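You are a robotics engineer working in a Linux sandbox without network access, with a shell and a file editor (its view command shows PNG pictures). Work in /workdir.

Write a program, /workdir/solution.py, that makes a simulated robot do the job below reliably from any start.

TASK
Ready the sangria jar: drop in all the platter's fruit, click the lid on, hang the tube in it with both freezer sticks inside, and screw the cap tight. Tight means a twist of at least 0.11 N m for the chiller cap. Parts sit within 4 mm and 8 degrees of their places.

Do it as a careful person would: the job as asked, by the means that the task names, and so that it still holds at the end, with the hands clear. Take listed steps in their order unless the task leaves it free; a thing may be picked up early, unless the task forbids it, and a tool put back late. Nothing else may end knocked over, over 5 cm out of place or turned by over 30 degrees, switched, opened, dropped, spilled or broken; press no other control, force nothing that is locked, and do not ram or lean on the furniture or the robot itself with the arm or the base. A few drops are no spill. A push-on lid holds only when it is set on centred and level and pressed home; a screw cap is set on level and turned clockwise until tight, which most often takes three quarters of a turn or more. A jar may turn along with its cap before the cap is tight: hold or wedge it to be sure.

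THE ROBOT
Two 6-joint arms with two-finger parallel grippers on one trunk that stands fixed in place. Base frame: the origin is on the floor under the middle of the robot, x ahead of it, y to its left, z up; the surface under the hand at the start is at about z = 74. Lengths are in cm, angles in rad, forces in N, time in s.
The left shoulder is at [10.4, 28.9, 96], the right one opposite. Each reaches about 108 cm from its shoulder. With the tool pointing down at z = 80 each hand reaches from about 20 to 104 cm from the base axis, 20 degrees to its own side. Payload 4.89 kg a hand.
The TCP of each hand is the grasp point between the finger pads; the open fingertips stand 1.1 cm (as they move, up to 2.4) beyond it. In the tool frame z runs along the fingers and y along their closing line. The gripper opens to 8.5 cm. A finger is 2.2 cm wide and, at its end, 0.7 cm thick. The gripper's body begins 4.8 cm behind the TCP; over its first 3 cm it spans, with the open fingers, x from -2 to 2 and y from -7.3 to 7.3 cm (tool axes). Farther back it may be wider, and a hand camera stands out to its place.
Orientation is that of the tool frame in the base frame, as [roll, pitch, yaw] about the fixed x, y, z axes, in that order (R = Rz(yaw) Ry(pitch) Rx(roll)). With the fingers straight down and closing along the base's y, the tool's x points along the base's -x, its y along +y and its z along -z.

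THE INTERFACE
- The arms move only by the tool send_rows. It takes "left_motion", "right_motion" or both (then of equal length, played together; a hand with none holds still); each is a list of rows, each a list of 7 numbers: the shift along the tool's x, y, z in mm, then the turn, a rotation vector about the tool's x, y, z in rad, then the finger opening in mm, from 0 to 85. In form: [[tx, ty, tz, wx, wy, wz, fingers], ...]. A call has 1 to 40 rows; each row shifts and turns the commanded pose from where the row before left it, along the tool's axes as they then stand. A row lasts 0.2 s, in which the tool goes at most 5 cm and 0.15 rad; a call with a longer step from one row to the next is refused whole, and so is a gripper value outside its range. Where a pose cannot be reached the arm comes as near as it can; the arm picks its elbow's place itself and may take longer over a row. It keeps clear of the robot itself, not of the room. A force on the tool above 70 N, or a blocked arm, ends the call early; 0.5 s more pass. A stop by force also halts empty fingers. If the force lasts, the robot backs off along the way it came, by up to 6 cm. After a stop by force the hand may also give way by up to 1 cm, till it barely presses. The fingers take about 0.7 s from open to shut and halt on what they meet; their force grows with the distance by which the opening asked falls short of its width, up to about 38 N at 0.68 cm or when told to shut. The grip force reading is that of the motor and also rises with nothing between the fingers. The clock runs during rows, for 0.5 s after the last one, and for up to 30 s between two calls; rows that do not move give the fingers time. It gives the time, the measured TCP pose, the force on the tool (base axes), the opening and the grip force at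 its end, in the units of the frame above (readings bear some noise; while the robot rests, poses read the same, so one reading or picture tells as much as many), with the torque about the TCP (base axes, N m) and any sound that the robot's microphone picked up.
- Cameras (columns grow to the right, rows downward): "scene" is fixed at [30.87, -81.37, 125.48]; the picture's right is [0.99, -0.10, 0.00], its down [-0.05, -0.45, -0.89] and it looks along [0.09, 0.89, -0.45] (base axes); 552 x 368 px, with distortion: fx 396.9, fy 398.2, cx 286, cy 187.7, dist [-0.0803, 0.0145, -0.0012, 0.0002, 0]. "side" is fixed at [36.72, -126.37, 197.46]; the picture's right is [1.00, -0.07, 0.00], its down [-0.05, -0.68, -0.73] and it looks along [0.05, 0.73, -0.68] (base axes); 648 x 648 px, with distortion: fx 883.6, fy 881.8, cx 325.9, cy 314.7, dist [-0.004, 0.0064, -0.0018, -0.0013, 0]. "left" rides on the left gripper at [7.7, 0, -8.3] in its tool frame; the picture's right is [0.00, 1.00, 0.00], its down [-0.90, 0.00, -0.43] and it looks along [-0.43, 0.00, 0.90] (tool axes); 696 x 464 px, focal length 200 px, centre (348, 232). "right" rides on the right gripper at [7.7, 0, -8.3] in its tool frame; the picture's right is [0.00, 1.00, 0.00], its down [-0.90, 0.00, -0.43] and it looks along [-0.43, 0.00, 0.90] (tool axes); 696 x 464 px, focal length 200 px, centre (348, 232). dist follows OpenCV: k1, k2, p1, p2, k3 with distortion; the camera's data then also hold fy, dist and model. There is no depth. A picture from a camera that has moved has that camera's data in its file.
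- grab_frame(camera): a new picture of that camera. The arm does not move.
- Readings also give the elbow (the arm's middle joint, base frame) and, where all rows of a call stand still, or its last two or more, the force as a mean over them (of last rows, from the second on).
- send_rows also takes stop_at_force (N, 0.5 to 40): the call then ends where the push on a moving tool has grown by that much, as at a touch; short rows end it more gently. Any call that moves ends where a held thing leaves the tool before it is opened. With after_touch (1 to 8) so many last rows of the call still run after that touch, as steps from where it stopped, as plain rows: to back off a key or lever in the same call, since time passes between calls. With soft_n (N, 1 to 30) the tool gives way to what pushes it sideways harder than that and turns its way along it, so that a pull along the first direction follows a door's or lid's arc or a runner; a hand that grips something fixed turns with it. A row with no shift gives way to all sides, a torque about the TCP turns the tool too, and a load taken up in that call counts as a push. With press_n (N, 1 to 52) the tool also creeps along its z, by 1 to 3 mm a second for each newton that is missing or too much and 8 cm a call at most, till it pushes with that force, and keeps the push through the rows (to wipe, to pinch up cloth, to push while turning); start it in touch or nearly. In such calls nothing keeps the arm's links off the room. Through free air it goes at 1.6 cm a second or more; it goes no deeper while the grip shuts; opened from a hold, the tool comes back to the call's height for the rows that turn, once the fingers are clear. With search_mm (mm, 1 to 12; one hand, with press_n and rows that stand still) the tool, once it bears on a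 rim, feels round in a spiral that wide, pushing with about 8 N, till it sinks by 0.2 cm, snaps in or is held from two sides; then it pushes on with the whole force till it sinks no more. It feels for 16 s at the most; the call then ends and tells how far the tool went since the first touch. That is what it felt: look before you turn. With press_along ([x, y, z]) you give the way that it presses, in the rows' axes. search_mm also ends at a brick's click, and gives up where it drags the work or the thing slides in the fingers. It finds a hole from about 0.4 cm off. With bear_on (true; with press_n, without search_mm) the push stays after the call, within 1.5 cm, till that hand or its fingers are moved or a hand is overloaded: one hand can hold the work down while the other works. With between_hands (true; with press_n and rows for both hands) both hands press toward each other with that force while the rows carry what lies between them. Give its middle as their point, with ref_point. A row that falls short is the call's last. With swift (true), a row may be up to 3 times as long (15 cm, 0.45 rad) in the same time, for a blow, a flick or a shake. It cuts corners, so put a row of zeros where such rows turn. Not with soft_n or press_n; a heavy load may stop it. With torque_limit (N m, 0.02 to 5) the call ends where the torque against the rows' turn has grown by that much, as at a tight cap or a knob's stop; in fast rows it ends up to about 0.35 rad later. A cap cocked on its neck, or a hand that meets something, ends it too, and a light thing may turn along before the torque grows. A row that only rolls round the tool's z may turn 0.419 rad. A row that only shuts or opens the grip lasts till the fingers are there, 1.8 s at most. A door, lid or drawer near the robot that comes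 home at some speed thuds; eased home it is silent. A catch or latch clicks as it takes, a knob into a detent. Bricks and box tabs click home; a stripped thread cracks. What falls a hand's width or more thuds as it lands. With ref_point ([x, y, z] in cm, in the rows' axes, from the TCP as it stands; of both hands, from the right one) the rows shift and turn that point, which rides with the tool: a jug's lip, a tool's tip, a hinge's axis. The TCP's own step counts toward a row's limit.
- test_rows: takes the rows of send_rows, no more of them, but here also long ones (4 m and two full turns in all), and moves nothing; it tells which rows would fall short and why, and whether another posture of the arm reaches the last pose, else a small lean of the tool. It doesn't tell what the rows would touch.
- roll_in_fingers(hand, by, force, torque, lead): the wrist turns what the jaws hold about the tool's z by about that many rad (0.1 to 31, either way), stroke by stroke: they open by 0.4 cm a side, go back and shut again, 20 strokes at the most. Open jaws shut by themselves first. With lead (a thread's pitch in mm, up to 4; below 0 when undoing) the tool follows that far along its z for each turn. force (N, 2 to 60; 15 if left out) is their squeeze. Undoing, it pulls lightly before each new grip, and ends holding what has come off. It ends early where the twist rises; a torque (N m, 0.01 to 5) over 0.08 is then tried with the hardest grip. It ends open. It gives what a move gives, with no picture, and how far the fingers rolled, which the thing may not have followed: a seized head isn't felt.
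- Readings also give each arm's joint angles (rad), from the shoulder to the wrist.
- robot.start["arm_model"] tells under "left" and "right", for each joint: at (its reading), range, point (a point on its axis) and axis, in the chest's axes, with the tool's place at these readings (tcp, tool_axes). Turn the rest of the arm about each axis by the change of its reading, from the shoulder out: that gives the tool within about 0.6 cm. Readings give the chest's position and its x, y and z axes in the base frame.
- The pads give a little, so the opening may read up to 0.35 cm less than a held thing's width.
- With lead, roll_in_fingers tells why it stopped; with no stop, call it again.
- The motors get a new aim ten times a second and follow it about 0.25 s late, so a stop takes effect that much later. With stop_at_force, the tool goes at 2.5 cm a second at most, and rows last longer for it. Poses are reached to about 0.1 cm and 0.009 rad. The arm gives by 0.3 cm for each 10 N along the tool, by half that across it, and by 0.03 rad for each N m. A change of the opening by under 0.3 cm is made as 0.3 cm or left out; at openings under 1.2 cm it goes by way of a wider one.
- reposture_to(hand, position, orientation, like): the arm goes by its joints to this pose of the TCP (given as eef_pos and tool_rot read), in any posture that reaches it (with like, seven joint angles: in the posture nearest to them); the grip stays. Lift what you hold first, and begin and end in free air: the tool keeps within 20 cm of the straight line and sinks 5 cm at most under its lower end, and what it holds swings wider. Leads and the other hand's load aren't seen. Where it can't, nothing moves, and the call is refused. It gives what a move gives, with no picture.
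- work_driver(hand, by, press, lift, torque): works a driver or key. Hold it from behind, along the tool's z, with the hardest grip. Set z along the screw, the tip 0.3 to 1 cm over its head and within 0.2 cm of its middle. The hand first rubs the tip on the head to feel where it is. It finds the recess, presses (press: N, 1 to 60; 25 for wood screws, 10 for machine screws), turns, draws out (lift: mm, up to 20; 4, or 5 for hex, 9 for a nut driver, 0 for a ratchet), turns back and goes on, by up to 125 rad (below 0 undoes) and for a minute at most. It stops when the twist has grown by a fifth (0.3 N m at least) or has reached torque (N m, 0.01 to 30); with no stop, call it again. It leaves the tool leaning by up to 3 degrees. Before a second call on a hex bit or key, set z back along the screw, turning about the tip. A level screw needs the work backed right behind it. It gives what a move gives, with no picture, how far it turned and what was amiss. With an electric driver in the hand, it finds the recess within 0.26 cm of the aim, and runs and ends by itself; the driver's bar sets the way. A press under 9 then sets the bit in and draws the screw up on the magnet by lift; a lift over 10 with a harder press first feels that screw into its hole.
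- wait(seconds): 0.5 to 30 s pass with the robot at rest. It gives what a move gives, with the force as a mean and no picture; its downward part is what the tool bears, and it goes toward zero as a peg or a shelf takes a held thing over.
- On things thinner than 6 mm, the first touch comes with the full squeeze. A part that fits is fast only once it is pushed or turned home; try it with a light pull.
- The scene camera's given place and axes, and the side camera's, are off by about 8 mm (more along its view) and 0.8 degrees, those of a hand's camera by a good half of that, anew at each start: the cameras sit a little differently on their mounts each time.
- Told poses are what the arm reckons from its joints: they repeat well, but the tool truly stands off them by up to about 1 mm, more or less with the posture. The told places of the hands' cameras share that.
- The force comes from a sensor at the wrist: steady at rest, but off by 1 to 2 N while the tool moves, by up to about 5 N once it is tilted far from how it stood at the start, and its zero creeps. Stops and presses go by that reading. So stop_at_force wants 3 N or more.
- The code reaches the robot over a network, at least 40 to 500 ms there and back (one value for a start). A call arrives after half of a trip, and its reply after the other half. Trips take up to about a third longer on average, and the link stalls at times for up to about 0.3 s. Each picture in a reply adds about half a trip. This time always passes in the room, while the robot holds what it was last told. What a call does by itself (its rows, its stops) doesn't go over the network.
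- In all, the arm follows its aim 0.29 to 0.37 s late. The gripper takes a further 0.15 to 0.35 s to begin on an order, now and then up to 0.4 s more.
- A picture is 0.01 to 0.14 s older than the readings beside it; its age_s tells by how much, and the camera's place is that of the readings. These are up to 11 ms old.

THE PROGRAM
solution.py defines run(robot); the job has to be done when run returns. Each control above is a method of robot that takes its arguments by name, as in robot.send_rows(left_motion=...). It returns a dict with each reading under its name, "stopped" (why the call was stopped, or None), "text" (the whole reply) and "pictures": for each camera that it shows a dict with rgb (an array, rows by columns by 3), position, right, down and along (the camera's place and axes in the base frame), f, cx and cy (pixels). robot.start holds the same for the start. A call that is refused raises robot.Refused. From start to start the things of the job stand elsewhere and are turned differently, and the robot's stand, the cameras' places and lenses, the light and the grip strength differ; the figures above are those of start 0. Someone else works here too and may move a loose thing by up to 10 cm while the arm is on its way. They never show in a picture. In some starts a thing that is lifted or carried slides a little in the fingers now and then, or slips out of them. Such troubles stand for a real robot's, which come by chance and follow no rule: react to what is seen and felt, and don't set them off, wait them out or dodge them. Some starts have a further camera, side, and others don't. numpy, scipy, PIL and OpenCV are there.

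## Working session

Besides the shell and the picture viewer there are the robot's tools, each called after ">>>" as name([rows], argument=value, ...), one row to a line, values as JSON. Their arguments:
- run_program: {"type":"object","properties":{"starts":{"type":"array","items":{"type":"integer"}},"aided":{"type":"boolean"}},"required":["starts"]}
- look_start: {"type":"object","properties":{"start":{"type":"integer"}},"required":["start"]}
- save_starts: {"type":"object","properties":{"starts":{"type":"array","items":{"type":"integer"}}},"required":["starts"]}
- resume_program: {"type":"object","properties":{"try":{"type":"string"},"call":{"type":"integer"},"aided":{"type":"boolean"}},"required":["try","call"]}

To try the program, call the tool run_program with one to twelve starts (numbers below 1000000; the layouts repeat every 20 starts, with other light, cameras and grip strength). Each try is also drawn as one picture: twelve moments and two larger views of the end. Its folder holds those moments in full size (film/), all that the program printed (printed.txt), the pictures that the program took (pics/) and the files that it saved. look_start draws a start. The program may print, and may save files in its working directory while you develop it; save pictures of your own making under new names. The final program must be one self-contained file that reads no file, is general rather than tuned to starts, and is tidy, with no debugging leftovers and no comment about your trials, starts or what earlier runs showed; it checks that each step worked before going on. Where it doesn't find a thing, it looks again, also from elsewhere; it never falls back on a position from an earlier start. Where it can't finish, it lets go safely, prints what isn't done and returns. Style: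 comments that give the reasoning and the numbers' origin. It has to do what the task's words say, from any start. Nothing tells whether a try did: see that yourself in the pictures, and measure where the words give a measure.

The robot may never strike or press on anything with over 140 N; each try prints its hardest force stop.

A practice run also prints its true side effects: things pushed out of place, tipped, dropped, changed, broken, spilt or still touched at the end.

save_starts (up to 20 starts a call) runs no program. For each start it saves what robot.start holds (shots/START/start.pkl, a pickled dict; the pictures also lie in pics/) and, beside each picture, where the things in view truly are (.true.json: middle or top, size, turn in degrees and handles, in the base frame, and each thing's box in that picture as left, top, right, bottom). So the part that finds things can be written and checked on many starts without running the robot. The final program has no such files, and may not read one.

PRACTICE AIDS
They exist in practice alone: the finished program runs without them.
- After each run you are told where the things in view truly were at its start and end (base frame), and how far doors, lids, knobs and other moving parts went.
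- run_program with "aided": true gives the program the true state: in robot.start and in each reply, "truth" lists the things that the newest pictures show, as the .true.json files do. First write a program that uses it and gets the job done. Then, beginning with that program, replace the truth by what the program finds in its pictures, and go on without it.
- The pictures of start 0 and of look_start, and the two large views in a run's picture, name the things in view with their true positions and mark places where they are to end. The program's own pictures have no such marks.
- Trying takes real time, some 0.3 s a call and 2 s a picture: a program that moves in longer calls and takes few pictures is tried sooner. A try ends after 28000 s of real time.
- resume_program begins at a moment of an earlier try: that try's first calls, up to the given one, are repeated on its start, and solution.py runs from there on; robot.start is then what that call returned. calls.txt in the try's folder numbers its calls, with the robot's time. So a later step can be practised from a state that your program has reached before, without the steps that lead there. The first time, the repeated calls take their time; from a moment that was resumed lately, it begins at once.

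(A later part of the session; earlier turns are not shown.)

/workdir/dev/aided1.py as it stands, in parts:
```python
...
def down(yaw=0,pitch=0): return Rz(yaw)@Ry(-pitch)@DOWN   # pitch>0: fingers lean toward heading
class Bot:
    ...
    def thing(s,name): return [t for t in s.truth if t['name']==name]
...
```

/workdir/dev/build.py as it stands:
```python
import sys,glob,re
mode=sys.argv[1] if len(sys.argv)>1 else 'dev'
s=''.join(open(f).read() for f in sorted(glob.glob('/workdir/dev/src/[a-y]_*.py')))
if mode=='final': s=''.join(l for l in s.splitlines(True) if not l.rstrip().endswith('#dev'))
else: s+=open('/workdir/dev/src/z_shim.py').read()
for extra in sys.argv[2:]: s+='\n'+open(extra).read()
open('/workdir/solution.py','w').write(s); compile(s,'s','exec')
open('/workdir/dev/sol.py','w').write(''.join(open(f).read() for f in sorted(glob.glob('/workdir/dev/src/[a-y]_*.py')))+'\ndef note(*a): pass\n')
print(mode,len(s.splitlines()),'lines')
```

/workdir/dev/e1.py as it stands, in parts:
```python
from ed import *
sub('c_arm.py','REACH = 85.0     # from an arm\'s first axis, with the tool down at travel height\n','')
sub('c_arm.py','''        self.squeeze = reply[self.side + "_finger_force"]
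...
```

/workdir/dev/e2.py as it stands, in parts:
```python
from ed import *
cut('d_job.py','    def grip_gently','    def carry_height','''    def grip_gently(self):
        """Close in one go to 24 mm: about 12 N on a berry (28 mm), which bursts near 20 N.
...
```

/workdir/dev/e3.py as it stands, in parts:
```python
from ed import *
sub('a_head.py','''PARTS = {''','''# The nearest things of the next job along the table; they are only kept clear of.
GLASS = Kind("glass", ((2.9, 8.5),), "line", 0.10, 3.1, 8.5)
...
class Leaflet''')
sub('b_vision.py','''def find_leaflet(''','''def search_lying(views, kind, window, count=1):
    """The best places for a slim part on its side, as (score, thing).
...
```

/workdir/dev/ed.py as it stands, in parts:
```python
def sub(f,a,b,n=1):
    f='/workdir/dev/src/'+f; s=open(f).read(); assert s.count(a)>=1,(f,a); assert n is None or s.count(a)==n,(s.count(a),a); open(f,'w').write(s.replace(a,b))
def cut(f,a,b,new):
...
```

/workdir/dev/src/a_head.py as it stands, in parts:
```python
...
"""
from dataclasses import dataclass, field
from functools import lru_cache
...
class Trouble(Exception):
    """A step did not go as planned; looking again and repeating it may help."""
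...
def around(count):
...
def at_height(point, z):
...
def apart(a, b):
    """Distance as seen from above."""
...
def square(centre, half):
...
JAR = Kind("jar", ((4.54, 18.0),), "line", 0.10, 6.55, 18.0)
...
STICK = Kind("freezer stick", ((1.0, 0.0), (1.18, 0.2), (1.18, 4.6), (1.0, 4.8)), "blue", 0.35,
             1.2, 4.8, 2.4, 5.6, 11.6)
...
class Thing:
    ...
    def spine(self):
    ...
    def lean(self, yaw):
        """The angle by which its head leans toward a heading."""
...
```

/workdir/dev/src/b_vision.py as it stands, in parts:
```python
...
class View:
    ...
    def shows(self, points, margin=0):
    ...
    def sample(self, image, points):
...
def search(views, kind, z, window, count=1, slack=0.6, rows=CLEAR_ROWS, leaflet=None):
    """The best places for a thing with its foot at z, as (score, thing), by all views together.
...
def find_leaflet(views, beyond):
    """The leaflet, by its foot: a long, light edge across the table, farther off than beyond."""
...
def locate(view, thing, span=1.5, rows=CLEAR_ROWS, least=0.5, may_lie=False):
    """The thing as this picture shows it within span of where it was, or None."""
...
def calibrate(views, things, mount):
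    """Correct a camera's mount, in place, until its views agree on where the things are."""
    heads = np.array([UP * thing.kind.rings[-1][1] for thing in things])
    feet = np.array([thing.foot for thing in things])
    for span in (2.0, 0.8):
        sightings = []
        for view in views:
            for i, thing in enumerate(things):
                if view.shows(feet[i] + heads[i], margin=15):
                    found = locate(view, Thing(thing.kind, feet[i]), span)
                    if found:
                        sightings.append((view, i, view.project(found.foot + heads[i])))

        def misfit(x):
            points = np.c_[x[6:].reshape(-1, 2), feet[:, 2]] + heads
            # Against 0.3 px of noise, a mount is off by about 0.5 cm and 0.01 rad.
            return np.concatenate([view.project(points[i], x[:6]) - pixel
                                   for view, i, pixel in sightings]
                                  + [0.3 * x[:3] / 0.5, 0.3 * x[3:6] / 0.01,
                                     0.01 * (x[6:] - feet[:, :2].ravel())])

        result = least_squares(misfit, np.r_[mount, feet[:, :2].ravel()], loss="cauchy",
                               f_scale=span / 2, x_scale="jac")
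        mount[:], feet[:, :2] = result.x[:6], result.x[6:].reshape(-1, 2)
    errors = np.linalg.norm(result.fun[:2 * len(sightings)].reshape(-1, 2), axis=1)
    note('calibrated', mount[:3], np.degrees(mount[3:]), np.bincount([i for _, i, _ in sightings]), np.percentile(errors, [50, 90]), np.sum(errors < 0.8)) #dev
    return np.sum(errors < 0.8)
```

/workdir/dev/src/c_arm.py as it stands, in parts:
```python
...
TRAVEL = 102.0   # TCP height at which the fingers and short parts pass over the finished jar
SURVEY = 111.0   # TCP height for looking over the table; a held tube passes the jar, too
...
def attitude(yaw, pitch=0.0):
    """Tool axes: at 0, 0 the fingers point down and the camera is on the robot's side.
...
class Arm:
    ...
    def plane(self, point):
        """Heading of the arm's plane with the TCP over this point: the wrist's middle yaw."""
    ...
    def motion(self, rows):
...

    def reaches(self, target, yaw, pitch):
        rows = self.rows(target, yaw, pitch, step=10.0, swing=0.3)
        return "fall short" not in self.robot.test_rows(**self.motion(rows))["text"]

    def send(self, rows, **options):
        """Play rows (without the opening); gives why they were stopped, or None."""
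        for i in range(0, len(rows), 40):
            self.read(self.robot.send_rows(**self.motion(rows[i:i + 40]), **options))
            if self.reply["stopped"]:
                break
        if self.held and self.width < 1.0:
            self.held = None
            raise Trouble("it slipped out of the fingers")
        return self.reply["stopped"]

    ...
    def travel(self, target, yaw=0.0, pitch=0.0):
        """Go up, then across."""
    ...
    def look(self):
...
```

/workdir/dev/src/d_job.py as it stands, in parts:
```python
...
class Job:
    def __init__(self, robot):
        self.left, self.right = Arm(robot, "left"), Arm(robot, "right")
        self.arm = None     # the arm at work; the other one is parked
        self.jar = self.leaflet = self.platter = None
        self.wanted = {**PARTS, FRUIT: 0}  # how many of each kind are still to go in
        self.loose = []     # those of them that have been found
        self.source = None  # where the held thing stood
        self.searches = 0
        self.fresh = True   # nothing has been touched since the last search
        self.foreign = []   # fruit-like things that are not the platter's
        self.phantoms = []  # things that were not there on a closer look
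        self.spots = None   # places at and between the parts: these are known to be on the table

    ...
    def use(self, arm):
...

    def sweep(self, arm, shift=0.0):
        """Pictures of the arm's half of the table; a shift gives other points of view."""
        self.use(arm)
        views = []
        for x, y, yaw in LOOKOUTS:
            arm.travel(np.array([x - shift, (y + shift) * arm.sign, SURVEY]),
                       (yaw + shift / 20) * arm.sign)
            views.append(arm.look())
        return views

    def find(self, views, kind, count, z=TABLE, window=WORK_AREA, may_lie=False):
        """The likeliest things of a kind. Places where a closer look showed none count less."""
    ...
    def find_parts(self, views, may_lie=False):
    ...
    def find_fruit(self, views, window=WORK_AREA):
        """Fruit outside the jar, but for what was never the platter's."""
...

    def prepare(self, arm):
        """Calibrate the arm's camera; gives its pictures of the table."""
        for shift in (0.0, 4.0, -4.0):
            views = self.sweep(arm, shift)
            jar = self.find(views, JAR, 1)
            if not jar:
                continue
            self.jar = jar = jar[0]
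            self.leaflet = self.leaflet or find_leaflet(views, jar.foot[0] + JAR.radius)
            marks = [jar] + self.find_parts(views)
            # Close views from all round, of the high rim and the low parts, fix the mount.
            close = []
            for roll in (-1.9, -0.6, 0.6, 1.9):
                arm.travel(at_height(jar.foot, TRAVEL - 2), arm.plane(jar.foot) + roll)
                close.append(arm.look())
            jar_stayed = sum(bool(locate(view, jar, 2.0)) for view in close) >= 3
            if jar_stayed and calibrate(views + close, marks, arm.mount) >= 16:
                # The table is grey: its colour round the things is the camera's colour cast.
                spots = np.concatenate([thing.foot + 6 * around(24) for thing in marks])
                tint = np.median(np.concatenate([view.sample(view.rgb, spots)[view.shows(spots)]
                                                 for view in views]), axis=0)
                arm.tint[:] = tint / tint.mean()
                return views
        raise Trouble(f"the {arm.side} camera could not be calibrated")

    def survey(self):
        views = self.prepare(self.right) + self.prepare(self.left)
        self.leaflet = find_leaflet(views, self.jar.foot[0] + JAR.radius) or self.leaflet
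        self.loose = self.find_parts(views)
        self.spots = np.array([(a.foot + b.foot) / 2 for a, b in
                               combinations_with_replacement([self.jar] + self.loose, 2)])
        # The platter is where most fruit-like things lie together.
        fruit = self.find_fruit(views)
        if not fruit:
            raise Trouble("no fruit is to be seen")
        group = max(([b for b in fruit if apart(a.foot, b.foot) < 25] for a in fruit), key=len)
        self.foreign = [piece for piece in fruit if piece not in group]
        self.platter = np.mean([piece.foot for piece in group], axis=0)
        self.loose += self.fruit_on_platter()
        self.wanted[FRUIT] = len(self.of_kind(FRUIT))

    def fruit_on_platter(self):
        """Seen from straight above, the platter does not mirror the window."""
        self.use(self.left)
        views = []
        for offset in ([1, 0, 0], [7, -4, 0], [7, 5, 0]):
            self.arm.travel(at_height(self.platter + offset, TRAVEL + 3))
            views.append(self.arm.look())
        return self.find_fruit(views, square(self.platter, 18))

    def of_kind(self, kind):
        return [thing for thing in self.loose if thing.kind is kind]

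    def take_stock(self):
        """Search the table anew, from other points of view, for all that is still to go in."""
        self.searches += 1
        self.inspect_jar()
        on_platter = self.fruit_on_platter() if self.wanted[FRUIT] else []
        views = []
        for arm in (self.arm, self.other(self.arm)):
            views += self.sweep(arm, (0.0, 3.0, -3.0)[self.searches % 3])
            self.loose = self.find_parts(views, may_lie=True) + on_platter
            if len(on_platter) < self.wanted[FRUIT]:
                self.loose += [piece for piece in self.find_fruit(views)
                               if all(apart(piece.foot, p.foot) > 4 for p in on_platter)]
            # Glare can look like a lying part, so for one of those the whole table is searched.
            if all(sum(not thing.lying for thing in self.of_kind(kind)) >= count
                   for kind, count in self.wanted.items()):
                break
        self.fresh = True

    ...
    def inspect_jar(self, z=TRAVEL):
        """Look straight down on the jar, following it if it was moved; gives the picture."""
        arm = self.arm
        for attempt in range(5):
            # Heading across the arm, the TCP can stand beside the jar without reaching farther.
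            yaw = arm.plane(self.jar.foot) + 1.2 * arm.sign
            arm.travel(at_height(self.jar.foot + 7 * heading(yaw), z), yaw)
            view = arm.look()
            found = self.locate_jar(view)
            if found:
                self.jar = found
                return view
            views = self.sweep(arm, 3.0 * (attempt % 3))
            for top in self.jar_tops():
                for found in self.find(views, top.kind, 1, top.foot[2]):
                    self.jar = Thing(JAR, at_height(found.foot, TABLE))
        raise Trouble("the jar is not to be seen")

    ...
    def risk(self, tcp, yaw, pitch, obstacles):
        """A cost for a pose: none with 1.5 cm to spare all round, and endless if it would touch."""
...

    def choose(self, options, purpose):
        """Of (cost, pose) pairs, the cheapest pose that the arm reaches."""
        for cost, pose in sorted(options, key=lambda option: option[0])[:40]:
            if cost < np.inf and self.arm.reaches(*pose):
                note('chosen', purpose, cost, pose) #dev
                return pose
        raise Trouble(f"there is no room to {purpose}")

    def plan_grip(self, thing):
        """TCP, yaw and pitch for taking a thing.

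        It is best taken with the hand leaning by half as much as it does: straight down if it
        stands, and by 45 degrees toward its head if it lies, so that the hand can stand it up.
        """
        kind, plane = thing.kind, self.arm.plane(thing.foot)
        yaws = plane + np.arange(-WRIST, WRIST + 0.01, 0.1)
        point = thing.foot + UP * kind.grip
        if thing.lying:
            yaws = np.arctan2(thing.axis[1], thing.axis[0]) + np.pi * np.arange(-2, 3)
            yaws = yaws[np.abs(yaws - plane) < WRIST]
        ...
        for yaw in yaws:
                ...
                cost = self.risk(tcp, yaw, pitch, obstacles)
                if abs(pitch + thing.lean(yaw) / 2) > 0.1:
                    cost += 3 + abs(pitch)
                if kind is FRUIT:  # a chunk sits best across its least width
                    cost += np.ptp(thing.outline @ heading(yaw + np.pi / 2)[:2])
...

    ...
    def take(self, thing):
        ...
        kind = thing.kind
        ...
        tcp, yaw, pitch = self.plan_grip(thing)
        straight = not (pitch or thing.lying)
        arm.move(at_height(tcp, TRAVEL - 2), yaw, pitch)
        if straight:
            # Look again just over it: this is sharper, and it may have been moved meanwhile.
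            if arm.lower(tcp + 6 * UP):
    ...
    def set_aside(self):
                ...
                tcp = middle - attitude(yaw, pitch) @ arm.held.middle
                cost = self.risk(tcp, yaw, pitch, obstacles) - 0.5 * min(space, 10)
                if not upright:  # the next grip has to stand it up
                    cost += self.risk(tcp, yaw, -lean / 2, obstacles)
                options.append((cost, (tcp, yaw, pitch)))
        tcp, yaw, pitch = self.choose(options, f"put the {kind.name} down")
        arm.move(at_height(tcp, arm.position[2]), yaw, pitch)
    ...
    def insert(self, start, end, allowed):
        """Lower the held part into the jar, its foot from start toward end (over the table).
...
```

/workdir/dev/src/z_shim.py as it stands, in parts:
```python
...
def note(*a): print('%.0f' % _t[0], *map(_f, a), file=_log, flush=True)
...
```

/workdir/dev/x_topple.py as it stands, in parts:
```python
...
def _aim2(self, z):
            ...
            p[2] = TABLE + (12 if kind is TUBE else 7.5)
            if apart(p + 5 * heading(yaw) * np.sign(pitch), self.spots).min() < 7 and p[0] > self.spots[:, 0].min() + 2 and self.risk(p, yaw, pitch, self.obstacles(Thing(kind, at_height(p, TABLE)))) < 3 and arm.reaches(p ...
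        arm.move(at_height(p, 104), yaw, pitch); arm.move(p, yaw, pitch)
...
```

```bash
cd /workdir/dev; cat > /tmp/e4.py <<'E'
import sys; sys.path.insert(0,'/workdir/dev')
from ed import *
sub('a_head.py','from dataclasses import','from copy import copy\nfrom dataclasses import')
cut('c_arm.py','    def reaches(self','    def send(','''    def reaches(self, poses):
        """Whether the arm can go to each (TCP, yaw, pitch) in turn, across and then down."""
        ghost, rows = copy(self), []
        for tcp, yaw, pitch in poses:
            for target in (at_height(tcp, self.position[2]), tcp):
                rows += ghost.rows(target, yaw, pitch, step=10.0, swing=0.4)
                ghost.position, ghost.rotation = target, attitude(yaw, pitch)
                ghost.yaw, ghost.pitch = yaw, pitch
        return "fall short" not in self.robot.test_rows(**self.motion(rows))["text"]

''')
sub('b_vision.py','''    """Correct a camera's mount, in place, until its views agree on where the things are."""
''','''    """Correct a camera's mount, in place, until its views agree on where the things are.

    Gives the number of sightings that then agree to within a pixel.
    """
    if not things:
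        return 0
''')
sub('b_vision.py',"np.bincount([i for _, i, _ in sightings]), np.percentile(errors, [50, 90]),","len(errors), np.percentile(np.r_[0, errors], [50, 90]),")
cut('d_job.py','    def prepare(self','        self.spots = np.array','''    def calibrate_at_jar(self, arm, views, parts):
        """Close views from all round, of the high rim and the low parts, fix the mount."""
        self.use(arm)
        close = []
        for roll in (-1.9, -0.6, 0.6, 1.9):
            arm.travel(at_height(self.jar.foot, TRAVEL - 2), arm.plane(self.jar.foot) + roll)
            close.append(arm.look())
        marks = [self.jar] + parts
        if (calibrate(views + close, marks, arm.mount) < 16
                or sum(bool(locate(view, self.jar)) for view in close) < 3):
            raise Trouble(f"the {arm.side} camera could not be calibrated")
        # The table is grey: its colour round the things is the camera's colour cast.
        spots = np.concatenate([thing.foot + 6 * around(24) for thing in marks])
        tint = np.median(np.concatenate([view.sample(view.rgb, spots)[view.shows(spots)]
                                         for view in views]), axis=0)
        arm.tint[:] = tint / tint.mean()

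    def survey(self):
        self.searches += 1
        halves = {arm: self.sweep(arm) for arm in (self.left, self.right)}
        views = halves[self.left] + halves[self.right]
        for arm, own in halves.items():  # a first correction, which the jar's thin rim needs
            calibrate(own, self.find_parts(own), arm.mount)
        jar = self.find(views, JAR, 1)
        if not jar:
            raise Trouble("the jar is not to be seen")
        self.jar = jar[0]
        self.leaflet = find_leaflet(views, self.jar.foot[0] + JAR.radius)
        parts = self.find_parts(views)
        for arm in (self.right, self.left):
            self.calibrate_at_jar(arm, halves[arm], parts)
        self.loose = self.find_parts(views)
''')
cut('d_job.py','    def sweep(self','        self.use(arm)','''    def sweep(self, arm):
        """Pictures of the arm's half of the table, from other points of view in each search."""
        shift = (-3.0, 0.0, 3.0)[self.searches % 3]
''')
cut('d_job.py','    def fruit_on_platter','    def of_kind','''    def look_round(self, place, z):
        """Three pictures from about straight above a place, or as near as the arm reaches."""
        arm, views = self.arm, []
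        for offset in ([1, 0, 0], [7, -4, 0], [7, 5, 0]):
            reach = place + offset - arm.base
            arm.travel(at_height(arm.base + reach * min(1, 78 / apart(reach, 0)), z))
            views.append(arm.look())
        return views

    def fruit_on_platter(self):
        """Seen from straight above, the platter does not mirror the window."""
        self.use(self.left)
        return self.find_fruit(self.look_round(self.platter, TRAVEL + 3), square(self.platter, 18))

''')
sub('d_job.py','views += self.sweep(arm, (0.0, 3.0, -3.0)[self.searches % 3])','views += self.sweep(arm)')
sub('d_job.py','for attempt in range(5):','for attempt in range(4):')
sub('d_job.py','views = self.sweep(arm, 3.0 * (attempt % 3))','views = self.look_round(self.jar.foot, SURVEY) + (self.sweep(arm) if attempt else [])')
cut('d_job.py','    def choose(self','    def plan_grip','''    def choose(self, options, purpose):
        """Of (cost, pose, poses that must follow) the best pose that the arm reaches."""
        def rank(option):  # a pose that has been tried before did not work out
            tcp, yaw, pitch = option[1]
            return option[0] + 2 * sum(apart(tcp, t) < 3 and abs(yaw - y) + abs(pitch - p) < 0.35
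                                       for t, y, p in self.tried)

        for cost, *poses in sorted(options, key=rank):
            if cost < np.inf and self.arm.reaches(poses):
                note('chosen', purpose, cost, poses[0]) #dev
                self.tried.append(poses[0])
                return poses[0]
        raise Trouble(f"there is no room to {purpose}")

''')
sub('d_job.py','''        self.spots = None ''','''        self.tried = []     # the poses chosen in this step
        self.spots = None ''')
sub('d_job.py','''        self.searches = 0
        for attempt''','''        self.searches, self.tried = 0, []
        for attempt''')
sub('d_job.py','''                if abs(pitch + thing.lean(yaw) / 2) > 0.1:
                    cost += 3 + abs(pitch)
''','''                ideal = -thing.lean(yaw) / 2
                if kind is STICK:  # either end may be its head
                    ideal = np.copysign(ideal, pitch)
                if abs(pitch - ideal) > 0.1:
                    cost += 3 + abs(pitch)
''')
sub('d_job.py','''        straight = not (pitch or thing.lying)
''','''        straight = not (pitch or thing.lying)
        if kind is STICK and thing.lean(yaw) * pitch > 0:
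            thing.foot, thing.axis = thing.spine[-1], -thing.axis
''')
sub('d_job.py','''                cost = self.risk(tcp, yaw, pitch, obstacles) - 0.5 * min(space, 10)
                if not upright:  # the next grip has to stand it up
                    cost += self.risk(tcp, yaw, -lean / 2, obstacles)
                options.append((cost, (tcp, yaw, pitch)))
''','''                # If it stays lying, the next grip has to be the one that stands it up.
                poses = [(tcp, yaw, pitch)] + ([] if upright else [(tcp, yaw, -lean / 2)])
                cost = sum(self.risk(*pose, obstacles) for pose in poses) - 0.5 * min(space, 10)
                options.append((cost + 0.05 * apart(spot, arm.position), *poses))
''')
E
python /tmp/e4.py; sed -i 's/arm.reaches(p, yaw, pitch)/arm.reaches([(p, yaw, pitch)])/' x_topple.py; python build.py dev x_topple.py
```

```text
dev 1330 lines
```

>>> run_program(starts=[3,5,6,8], aided=true)

```text
start 3: the program ran to its end; ended at 628 s after 369 calls; force stops 0; side effects: none; picture: runs/027_start3/film.png
truly, at the start (base frame, cm): sangria jar middle [49.8, -0.6, 83.0], turned -109.0 degrees; orange chunk middle [34.7, 33.5, 75.7], turned -147.0 degrees; orange chunk middle [39.1, 19.2, 75.7], turned 95.0 degrees; orange chunk middle [46.7, 24.1, 75.7], turned -136.0 degrees; apple chunk middle [33.8, 27.5, 75.7], turned 71.0 degrees; apple chunk middle [41.7, 32.3, 75.7], turned 54.0 degrees; small strawberry middle [32.3, 20.6, 75.9], turned -177.0 degrees; small strawberry middle [40.2, 25.5, 75.9], turned -107.0 degrees; small strawberry middle [48.3, 31.5, 75.9], turned 32.0 degrees; chiller tube middle [53.4, -20.0, 79.3], turned 143.0 degrees; freezer stick middle [33.4, 0.0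, 76.4], turned 70.0 degrees; freezer stick middle [46.1, -27.4, 76.4], turned 126.0 degrees; jar lid middle [31.9, -10.5, 75.6], turned -20.0 degrees; chiller cap middle [38.1, -26.7, 75.4], turned 0.0 degrees; leaflet middle [73.1, 0.6, 87.3], turned -86.0 degrees; fruit platter middle [40.2, 25.8, 74.7], turned -104.0 degrees
truly, at the end (base frame, cm): sangria jar middle [49.8, -0.6, 83.0], turned -110.0 degrees; orange chunk middle [34.7, 33.5, 75.7], turned -147.0 degrees; orange chunk middle [39.1, 19.2, 75.7], turned 95.0 degrees; orange chunk middle [46.7, 24.1, 75.7], turned -136.0 degrees; apple chunk middle [33.8, 27.5, 75.7], turned 71.0 degrees; apple chunk middle [41.7, 32.3, 75.7], turned 54.0 degrees; small strawberry middle [32.3, 20.6, 75.9], turned -177.0 degrees; small strawberry middle [40.2, 25.5, 75.9], turned -107.0 degrees; small strawberry middle [48.3, 31.5, 75.9], turned 32.0 degrees; chiller tube middle [49.8, -0.6, 90.5], turned -121.0 degrees; freezer stick middle [49.7, -0.6, 92.8], turned 32.0 degrees; freezer stick middle [49.8, -0.7, 88.0], turned 114.0 degrees; jar lid middle [49.8, -0.6, 92.8], turned 24.0 degrees; chiller cap middle [49.8, -0.6, 95.5], turned 7.0 degrees; spritzer glass middle [33.5, -57.5, 78.2], turned -90.0 degrees; fruit platter middle [40.2, 25.8, 74.7], turned -104.0 degrees
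trying again: the lid is not where it was
trying again: injected
trying again: injected
the jar is ready

start 5: the program ran to its end; ended at 176 s after 90 calls; force stops 0; side effects: sg lid is still touched; picture: runs/027_start5/film.png
truly, at the start (base frame, cm): sangria jar middle [46.3, 6.4, 83.0], turned 179.0 degrees; orange chunk middle [36.2, 35.8, 75.7], turned -111.0 degrees; orange chunk middle [48.2, 27.0, 75.7], turned 131.0 degrees; orange chunk middle [51.4, 35.5, 75.7], turned -100.0 degrees; apple chunk middle [39.0, 30.5, 75.7], turned 107.0 degrees; apple chunk middle [42.4, 39.0, 75.7], turned 91.0 degrees; small strawberry middle [41.9, 24.0, 75.9], turned -140.0 degrees; small strawberry middle [45.3, 32.7, 75.9], turned -70.0 degrees; small strawberry middle [48.2, 42.4, 75.9], turned 69.0 degrees; chiller tube middle [41.4, -17.6, 79.3], turned 9.0 degrees; freezer stick middle [28.5, -8.7, 76.4], turned 157.0 degrees; freezer stick middle [33.7, -31.6, 76.4], turned -22.0 degrees; jar lid middle [31.4, 5.3, 75.6], turned -161.0 degrees; chiller cap middle [57.2, -8.1, 75.4], turned -72.0 degrees; fruit platter middle [45.2, 33.0, 74.7], turned -67.0 degrees; leaflet middle [74.3, -5.4, 87.3], turned -89.0 degrees
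truly, at the end (base frame, cm): sangria jar middle [46.3, 6.4, 83.0], turned 179.0 degrees; orange chunk middle [36.2, 35.8, 75.7], turned -111.0 degrees; orange chunk middle [48.2, 27.0, 75.7], turned 131.0 degrees; orange chunk middle [51.4, 35.5, 75.7], turned -100.0 degrees; apple chunk middle [39.0, 30.5, 75.7], turned 107.0 degrees; apple chunk middle [42.4, 39.0, 75.7], turned 91.0 degrees; small strawberry middle [41.9, 24.0, 75.9], turned -140.0 degrees; small strawberry middle [45.3, 32.7, 75.9], turned -70.0 degrees; small strawberry middle [48.2, 42.4, 75.9], turned 69.0 degrees; chiller tube middle [41.4, -17.6, 79.3], turned 9.0 degrees; freezer stick middle [28.5, -8.7, 76.4], turned 157.0 degrees; freezer stick middle [33.7, -31.6, 76.4], turned -22.0 degrees; jar lid middle [46.3, 6.4, 92.8], turned -122.0 degrees; chiller cap middle [57.2, -8.1, 75.4], turned -72.0 degrees; leaflet middle [74.3, -5.4, 87.3], turned -89.0 degrees; fruit platter middle [45.2, 33.0, 74.7], turned -67.0 degrees
Traceback (most recent call last):
  File "solution.py", line 1309, in run
    try: _run(Spy(robot))
         ~~~~^^^^^^^^^^^^
  File "solution.py", line 1268, in run
    while steps and job.persist(*steps[0][1:]):
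                    ~~~~~~~~~~~^^^^^^^^^^^^^^^
  File "solution.py", line 1255, in persist
    step(*arguments)
    ~~~~^^^^^^^^^^^^
  File "solution.py", line 1175, in install
    self.put_lid()
    ~~~~~~~~~~~~^^
  File "solution.py", line 1147, in put_lid
    note('lid press', arm.reply['heard'], arm.load().foot[2]) #dev
                      ~~~~~~~~~^^^^^^^^^
KeyError: 'heard'

start 6: the program ran to its end; ended at 741 s after 374 calls; force stops 0; side effects: none; picture: runs/027_start6/film.png
truly, at the start (base frame, cm): sangria jar middle [50.3, -4.3, 83.0], turned -121.0 degrees; orange chunk middle [45.5, 31.2, 75.7], turned -148.0 degrees; orange chunk middle [49.7, 16.8, 75.7], turned 94.0 degrees; orange chunk middle [57.4, 21.7, 75.7], turned -137.0 degrees; apple chunk middle [44.6, 25.2, 75.7], turned 70.0 degrees; apple chunk middle [52.5, 29.9, 75.7], turned 53.0 degrees; small strawberry middle [43.0, 18.3, 75.9], turned -178.0 degrees; small strawberry middle [50.9, 23.2, 75.9], turned -107.0 degrees; small strawberry middle [59.1, 29.1, 75.9], turned 31.0 degrees; chiller tube middle [64.2, -0.1, 79.3], turned 123.0 degrees; freezer stick middle [65.1, -6.3, 76.4], turned 124.0 degrees; freezer stick middle [36.8, 5.4, 76.4], turned -108.0 degrees; jar lid middle [61.2, -32.1, 75.6], turned 80.0 degrees; chiller cap middle [46.0, -21.7, 75.4], turned -119.0 degrees; leaflet middle [78.9, -9.0, 87.3], turned -90.0 degrees; fruit platter middle [51.0, 23.5, 74.7], turned -105.0 degrees
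truly, at the end (base frame, cm): sangria jar middle [50.2, -4.3, 83.0], turned -122.0 degrees; orange chunk middle [45.5, 31.2, 75.7], turned -148.0 degrees; orange chunk middle [49.7, 16.8, 75.7], turned 94.0 degrees; orange chunk middle [57.4, 21.7, 75.7], turned -137.0 degrees; apple chunk middle [44.6, 25.2, 75.7], turned 70.0 degrees; apple chunk middle [52.5, 29.9, 75.7], turned 53.0 degrees; small strawberry middle [43.0, 18.3, 75.9], turned -178.0 degrees; small strawberry middle [50.9, 23.2, 75.9], turned -107.0 degrees; small strawberry middle [59.1, 29.1, 75.9], turned 31.0 degrees; chiller tube middle [50.2, -4.3, 90.5], turned -61.0 degrees; freezer stick middle [50.2, -4.3, 92.8], turned 168.0 degrees; freezer stick middle [50.2, -4.3, 88.0], turned -135.0 degrees; jar lid middle [50.2, -4.3, 92.8], turned 98.0 degrees; chiller cap middle [50.2, -4.3, 95.5], turned -159.0 degrees; spritzer glass middle [38.5, -57.5, 78.2], turned -90.0 degrees; spritzer glass middle [49.5, -57.5, 78.2], turned -90.0 degrees
trying again: injected
trying again: injected
the jar is ready

start 8: the program ran to its end; ended at 772 s after 362 calls; force stops 0; side effects: none; picture: runs/027_start8/film.png
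truly, at the start (base frame, cm): sangria jar middle [57.3, 5.1, 83.0], turned -125.0 degrees; orange chunk middle [37.0, 39.8, 75.7], turned -138.0 degrees; orange chunk middle [43.7, 26.4, 75.7], turned 104.0 degrees; orange chunk middle [50.4, 32.6, 75.7], turned -127.0 degrees; apple chunk middle [37.1, 33.8, 75.7], turned 80.0 degrees; apple chunk middle [44.0, 39.8, 75.7], turned 63.0 degrees; small strawberry middle [36.7, 26.7, 75.9], turned -167.0 degrees; small strawberry middle [43.7, 32.9, 75.9], turned -97.0 degrees; small strawberry middle [50.7, 40.1, 75.9], turned 42.0 degrees; chiller tube middle [34.5, -0.8, 79.3], turned 114.0 degrees; freezer stick middle [45.1, -22.1, 76.4], turned 52.0 degrees; freezer stick middle [40.8, 1.7, 76.4], turned 38.0 degrees; jar lid middle [39.4, -12.1, 75.6], turned -80.0 degrees; chiller cap middle [35.2, -24.1, 75.4], turned 61.0 degrees; fruit platter middle [43.7, 33.2, 74.7], turned -94.0 degrees; leaflet middle [78.9, -4.0, 87.3], turned -90.0 degrees
truly, at the end (base frame, cm): sangria jar middle [57.3, 5.1, 83.0], turned -125.0 degrees; orange chunk middle [37.0, 39.8, 75.7], turned -138.0 degrees; orange chunk middle [43.7, 26.4, 75.7], turned 104.0 degrees; orange chunk middle [50.4, 32.6, 75.7], turned -127.0 degrees; apple chunk middle [37.1, 33.8, 75.7], turned 80.0 degrees; apple chunk middle [44.0, 39.8, 75.7], turned 63.0 degrees; small strawberry middle [36.7, 26.7, 75.9], turned -167.0 degrees; small strawberry middle [43.7, 32.9, 75.9], turned -97.0 degrees; small strawberry middle [50.7, 40.1, 75.9], turned 42.0 degrees; chiller tube middle [57.2, 5.1, 90.5], turned -163.0 degrees; freezer stick middle [57.2, 5.1, 88.0], turned 71.0 degrees; freezer stick middle [57.2, 5.0, 92.8], turned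 -5.0 degrees; jar lid middle [57.3, 5.1, 92.8], turned -34.0 degrees; chiller cap middle [57.3, 5.1, 95.5], turned 113.0 degrees; spritzer glass middle [38.5, -52.5, 78.2], turned -90.0 degrees; fruit platter middle [43.7, 33.2, 74.7], turned -94.0 degrees
trying again: injected
trying again: injected
the jar is ready
```

```bash
cd /workdir; sed -i "s/arm.reply\['heard'\]/arm.reply.get('heard')/" dev/src/d_job.py; grep "  > #" runs/027_start5/log.txt | tail -4 | cut -c1-230; for s in 3 6 8; do echo == $s; grep -v "  > \|locate\|find [^j]\|leaflet\|   lying\|in hand\|bore\|insert" runs/027_start$s/log.txt | cut -c1-130; done
```

```text
169   > #87 _aim2.aim.move l [46.27, 6.22, 97.1] [3.14, 0.014, -2.405] w 4.24 31.40 F [-0.1, 0.0, -0.2] M 0.01  
171   > #88 _aim2.aim.move l [46.15, 6.22, 97.11] [3.14, 0.014, -2.405] w 4.24 31.80 F [-0.2, -0.1, -0.1] M 0.01  
173   > #89 put_lid.insert.lower l [46.21, 6.27, 95.01] [3.14, 0.011, -2.405] w 4.24 32.30 F [1.0, 0.8, -1.4] M 0.01 snap STOP stopped in row 7 (left hand): the force on the tool changed by as much as was asked; the commanded pose
176   > #90 persist.install.put_lid l [46.22, 6.31, 94.75] [-3.14, 0.014, -2.405] w 4.19 31.80 F [-4.8, 6.7, 35.4] M 0.17  
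== 3
41 calibrated [-0.61  0.4  -0.08] [0.68 0.09 0.29] 11 [0.08 0.25] 11
41 calibrated [ 0.05 -0.25  1.27] [ 0.06  0.48 -0.07] 19 [0.14 0.3 ] 19
41 find jar (0.89 [49.85 -0.55 83.  ])
69 calibrated [ 0.05 -0.15  1.27] [-0.    0.42 -0.07] 40 [0.15 0.38] 40
95 calibrated [-0.49  0.43 -0.04] [0.56 0.04 0.22] 28 [0.18 0.32] 28
117 chosen grip the lid 0.00 ([ 31.88 -10.52  77.8 ] 0.02 0.00)
134 PRINT trying again: the lid is not where it was
169 chosen grip the lid 0.00 ([ 39.32 -14.15  77.8 ] -0.02 0.00)
202 lid press snap 90.97
206 lid pull -5.60 90.99
220 chosen grip the tube 0.00 ([ 53.34 -20.01  85.3 ] -0.03 0.00)
244 INJECT tube [ 52.72 -19.6   86.  ] 1.07 0.80
248 PRINT trying again: injected
309 chosen grip the tube 1.27 ([ 53.79 -19.68  76.95] -1.96 -0.80)
328 chosen put the tube down -4.56 ([ 52.44 -19.96  80.28] -0.08 0.72)
348 set aside tube [ 53.35 -19.97  73.87] [ 0. -0.  1.] 2.30
354 chosen grip the tube 0.04 ([ 53.23 -20.01  85.3 ] 0.37 0.00)
397 chosen grip the freezer stick 0.10 ([ 46.17 -27.38  79.6 ] -0.98 0.00)
423 INJECT freezer stick [ 49.08 -25.83  81.5 ] -2.17 -0.80
428 PRINT trying again: injected
462 chosen grip the freezer stick 0.10 ([ 49.79 -24.82  76.95] 1.05 -0.80)
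481 chosen put the freezer stick down -4.62 ([ 48.39 -22.67  77.48] -0.65 0.77)
499 set aside freezer stick [ 49.68 -23.83  74.09] [0.01 0.   1.  ] 2.50
506 chosen grip the freezer stick 0.00 ([ 49.78 -23.86  79.6 ] -0.00 0.00)
546 chosen grip the freezer stick 0.00 ([33.53 -0.04 79.6 ] 0.01 0.00)
585 chosen grip the cap 0.12 ([ 38.14 -26.73  77.4 ] -0.95 0.00)
628 PRINT the jar is ready
== 6
51 calibrated [-0.28 -0.04  0.21] [ 0.13 -0.03  0.41] 12 [0.13 0.2 ] 12
51 calibrated [ 0.59 -0.02 -0.84] [ 0.66 -0.41 -0.15] 18 [0.15 0.34] 18
51 find jar (0.95 [50.3 -4.3 83. ]) (0.48 [75.95 -3.55 83.  ]) (0.46 [76.25  3.05 83.  ])
81 calibrated [ 0.69 -0.09 -0.85] [ 0.52 -0.37 -0.17] 39 [0.18 0.43] 39
111 calibrated [-0.12 -0.2   0.01] [-0.04  0.2   0.58] 32 [0.16 0.4 ] 31
138 chosen grip the lid 0.11 ([ 61.24 -32.12  77.8 ] -1.07 0.00)
178 lid press snap 90.89
182 lid pull -5.80 90.90
194 chosen grip the tube 0.00 ([64.15 -0.11 85.3 ] 0.03 0.00)
222 INJECT tube [66.59  1.65 86.  ] -1.08 0.80
227 PRINT trying again: injected
291 chosen grip the tube 1.42 ([60.96  0.66 76.95] -1.44 0.80)
310 chosen put the tube down -2.81 ([ 56.7  -17.69  80.36] 0.55 -0.72)
332 set aside tube [ 55.87 -18.3   74.13] [-0.  0.  1.] 2.00
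345 chosen grip the tube 0.00 ([ 55.82 -18.33  85.3 ] -0.01 0.00)
395 chosen grip the freezer stick 0.00 ([36.87  5.4  79.6 ] 0.05 0.00)
427 INJECT freezer stick [40.51  5.1  81.5 ] 3.30 -0.80
432 PRINT trying again: injected
499 chosen grip the freezer stick 1.28 ([45.21  6.37 76.95] 0.26 0.80)
518 chosen put the freezer stick down -4.51 ([38.14  6.52 77.53] 0.67 -0.77)
535 set aside freezer stick [36.87  5.5  74.08] [-0. -0.  1.] 1.80
544 chosen grip the freezer stick 0.04 ([36.9   5.48 79.6 ] -0.38 0.00)
596 chosen grip the freezer stick 0.74 ([ 64.7  -10.33  76.95] -1.57 -0.80)
616 chosen put the freezer stick down -3.39 ([35.11  5.45 77.54] -0.00 0.77)
635 set aside freezer stick [36.66  5.53 73.97] [ 0. -0.  1.] 1.30
643 chosen grip the freezer stick 0.05 ([36.75  5.51 79.6 ] 0.45 0.00)
691 chosen grip the cap 0.00 ([ 45.91 -21.66  77.4 ] -0.04 0.00)
741 PRINT the jar is ready
== 8
53 calibrated [-0.14  0.12  0.5 ] [-0.13 -0.16 -0.74] 14 [0.11 0.33] 14
53 calibrated [-0.59  0.29  1.17] [-0.09  0.62  0.12] 16 [0.14 0.27] 16
53 find jar (0.95 [57.35  5.15 83.  ])
84 calibrated [-0.62  0.31  1.21] [0.03 0.61 0.05] 32 [0.26 0.53] 31
115 calibrated [-0.12  0.03  0.44] [-0.1  -0.08 -0.69] 29 [0.16 0.43] 29
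141 chosen grip the lid 0.00 ([ 39.39 -12.21  77.8 ] -0.00 0.00)
182 lid press snap 90.98
187 lid pull -6.00 90.98
200 chosen grip the tube 0.00 ([34.47 -0.85 85.3 ] -0.01 0.00)
229 INJECT tube [37.79 -8.04 86.  ] -2.30 -0.80
235 PRINT trying again: injected
308 chosen grip the tube 3.09 ([39.35 -7.75 76.7 ] 0.92 0.00)
328 chosen put the tube down -4.82 ([ 37.91 -11.05  77.03] -0.05 -0.00)
348 set aside tube [ 43.18 -11.31  75.53] [-1.    0.04  0.05] -0.60
355 chosen grip the tube 0.00 ([ 36.97 -10.93  76.95] 0.00 0.80)
374 chosen put the tube down -4.94 ([ 38.93 -11.1   80.49] -0.05 -0.73)
393 set aside tube [ 37.97 -10.98  73.71] [-0. -0.  1.] 2.30
401 chosen grip the tube 0.04 ([ 37.95 -10.99  85.3 ] 0.36 0.00)
453 chosen grip the freezer stick 0.00 ([ 45.18 -22.09  79.6 ] -0.05 0.00)
482 INJECT freezer stick [ 44.82 -15.41  81.5 ] 0.72 -0.80
488 PRINT trying again: injected
527 chosen grip the freezer stick 3.07 ([ 45.95 -14.05  76.7 ] 0.65 0.00)
547 chosen put the freezer stick down -4.76 ([46.28 -9.4  76.7 ] -0.09 0.00)
564 set aside freezer stick [48.64 -9.7  75.21] [-1.    0.09 -0.  ] 0.10
572 chosen grip the freezer stick 0.00 ([45.02 -9.18 76.95] 0.00 0.80)
591 chosen put the freezer stick down -4.93 ([48.01 -9.56 77.48] -0.09 -0.77)
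609 set aside freezer stick [46.22 -9.42 73.99] [-0.01  0.    1.  ] 2.50
617 chosen grip the freezer stick 0.03 ([46.33 -9.41 79.6 ] 0.31 0.00)
666 chosen grip the freezer stick 0.00 ([40.88  1.79 79.6 ] 0.05 0.00)
716 chosen grip the cap 0.34 ([ 35.28 -24.03  77.4 ] -1.56 0.00)
771 PRINT the jar is ready
```

```bash
cd /workdir/dev; python build.py dev
```

```text
dev 1310 lines
```

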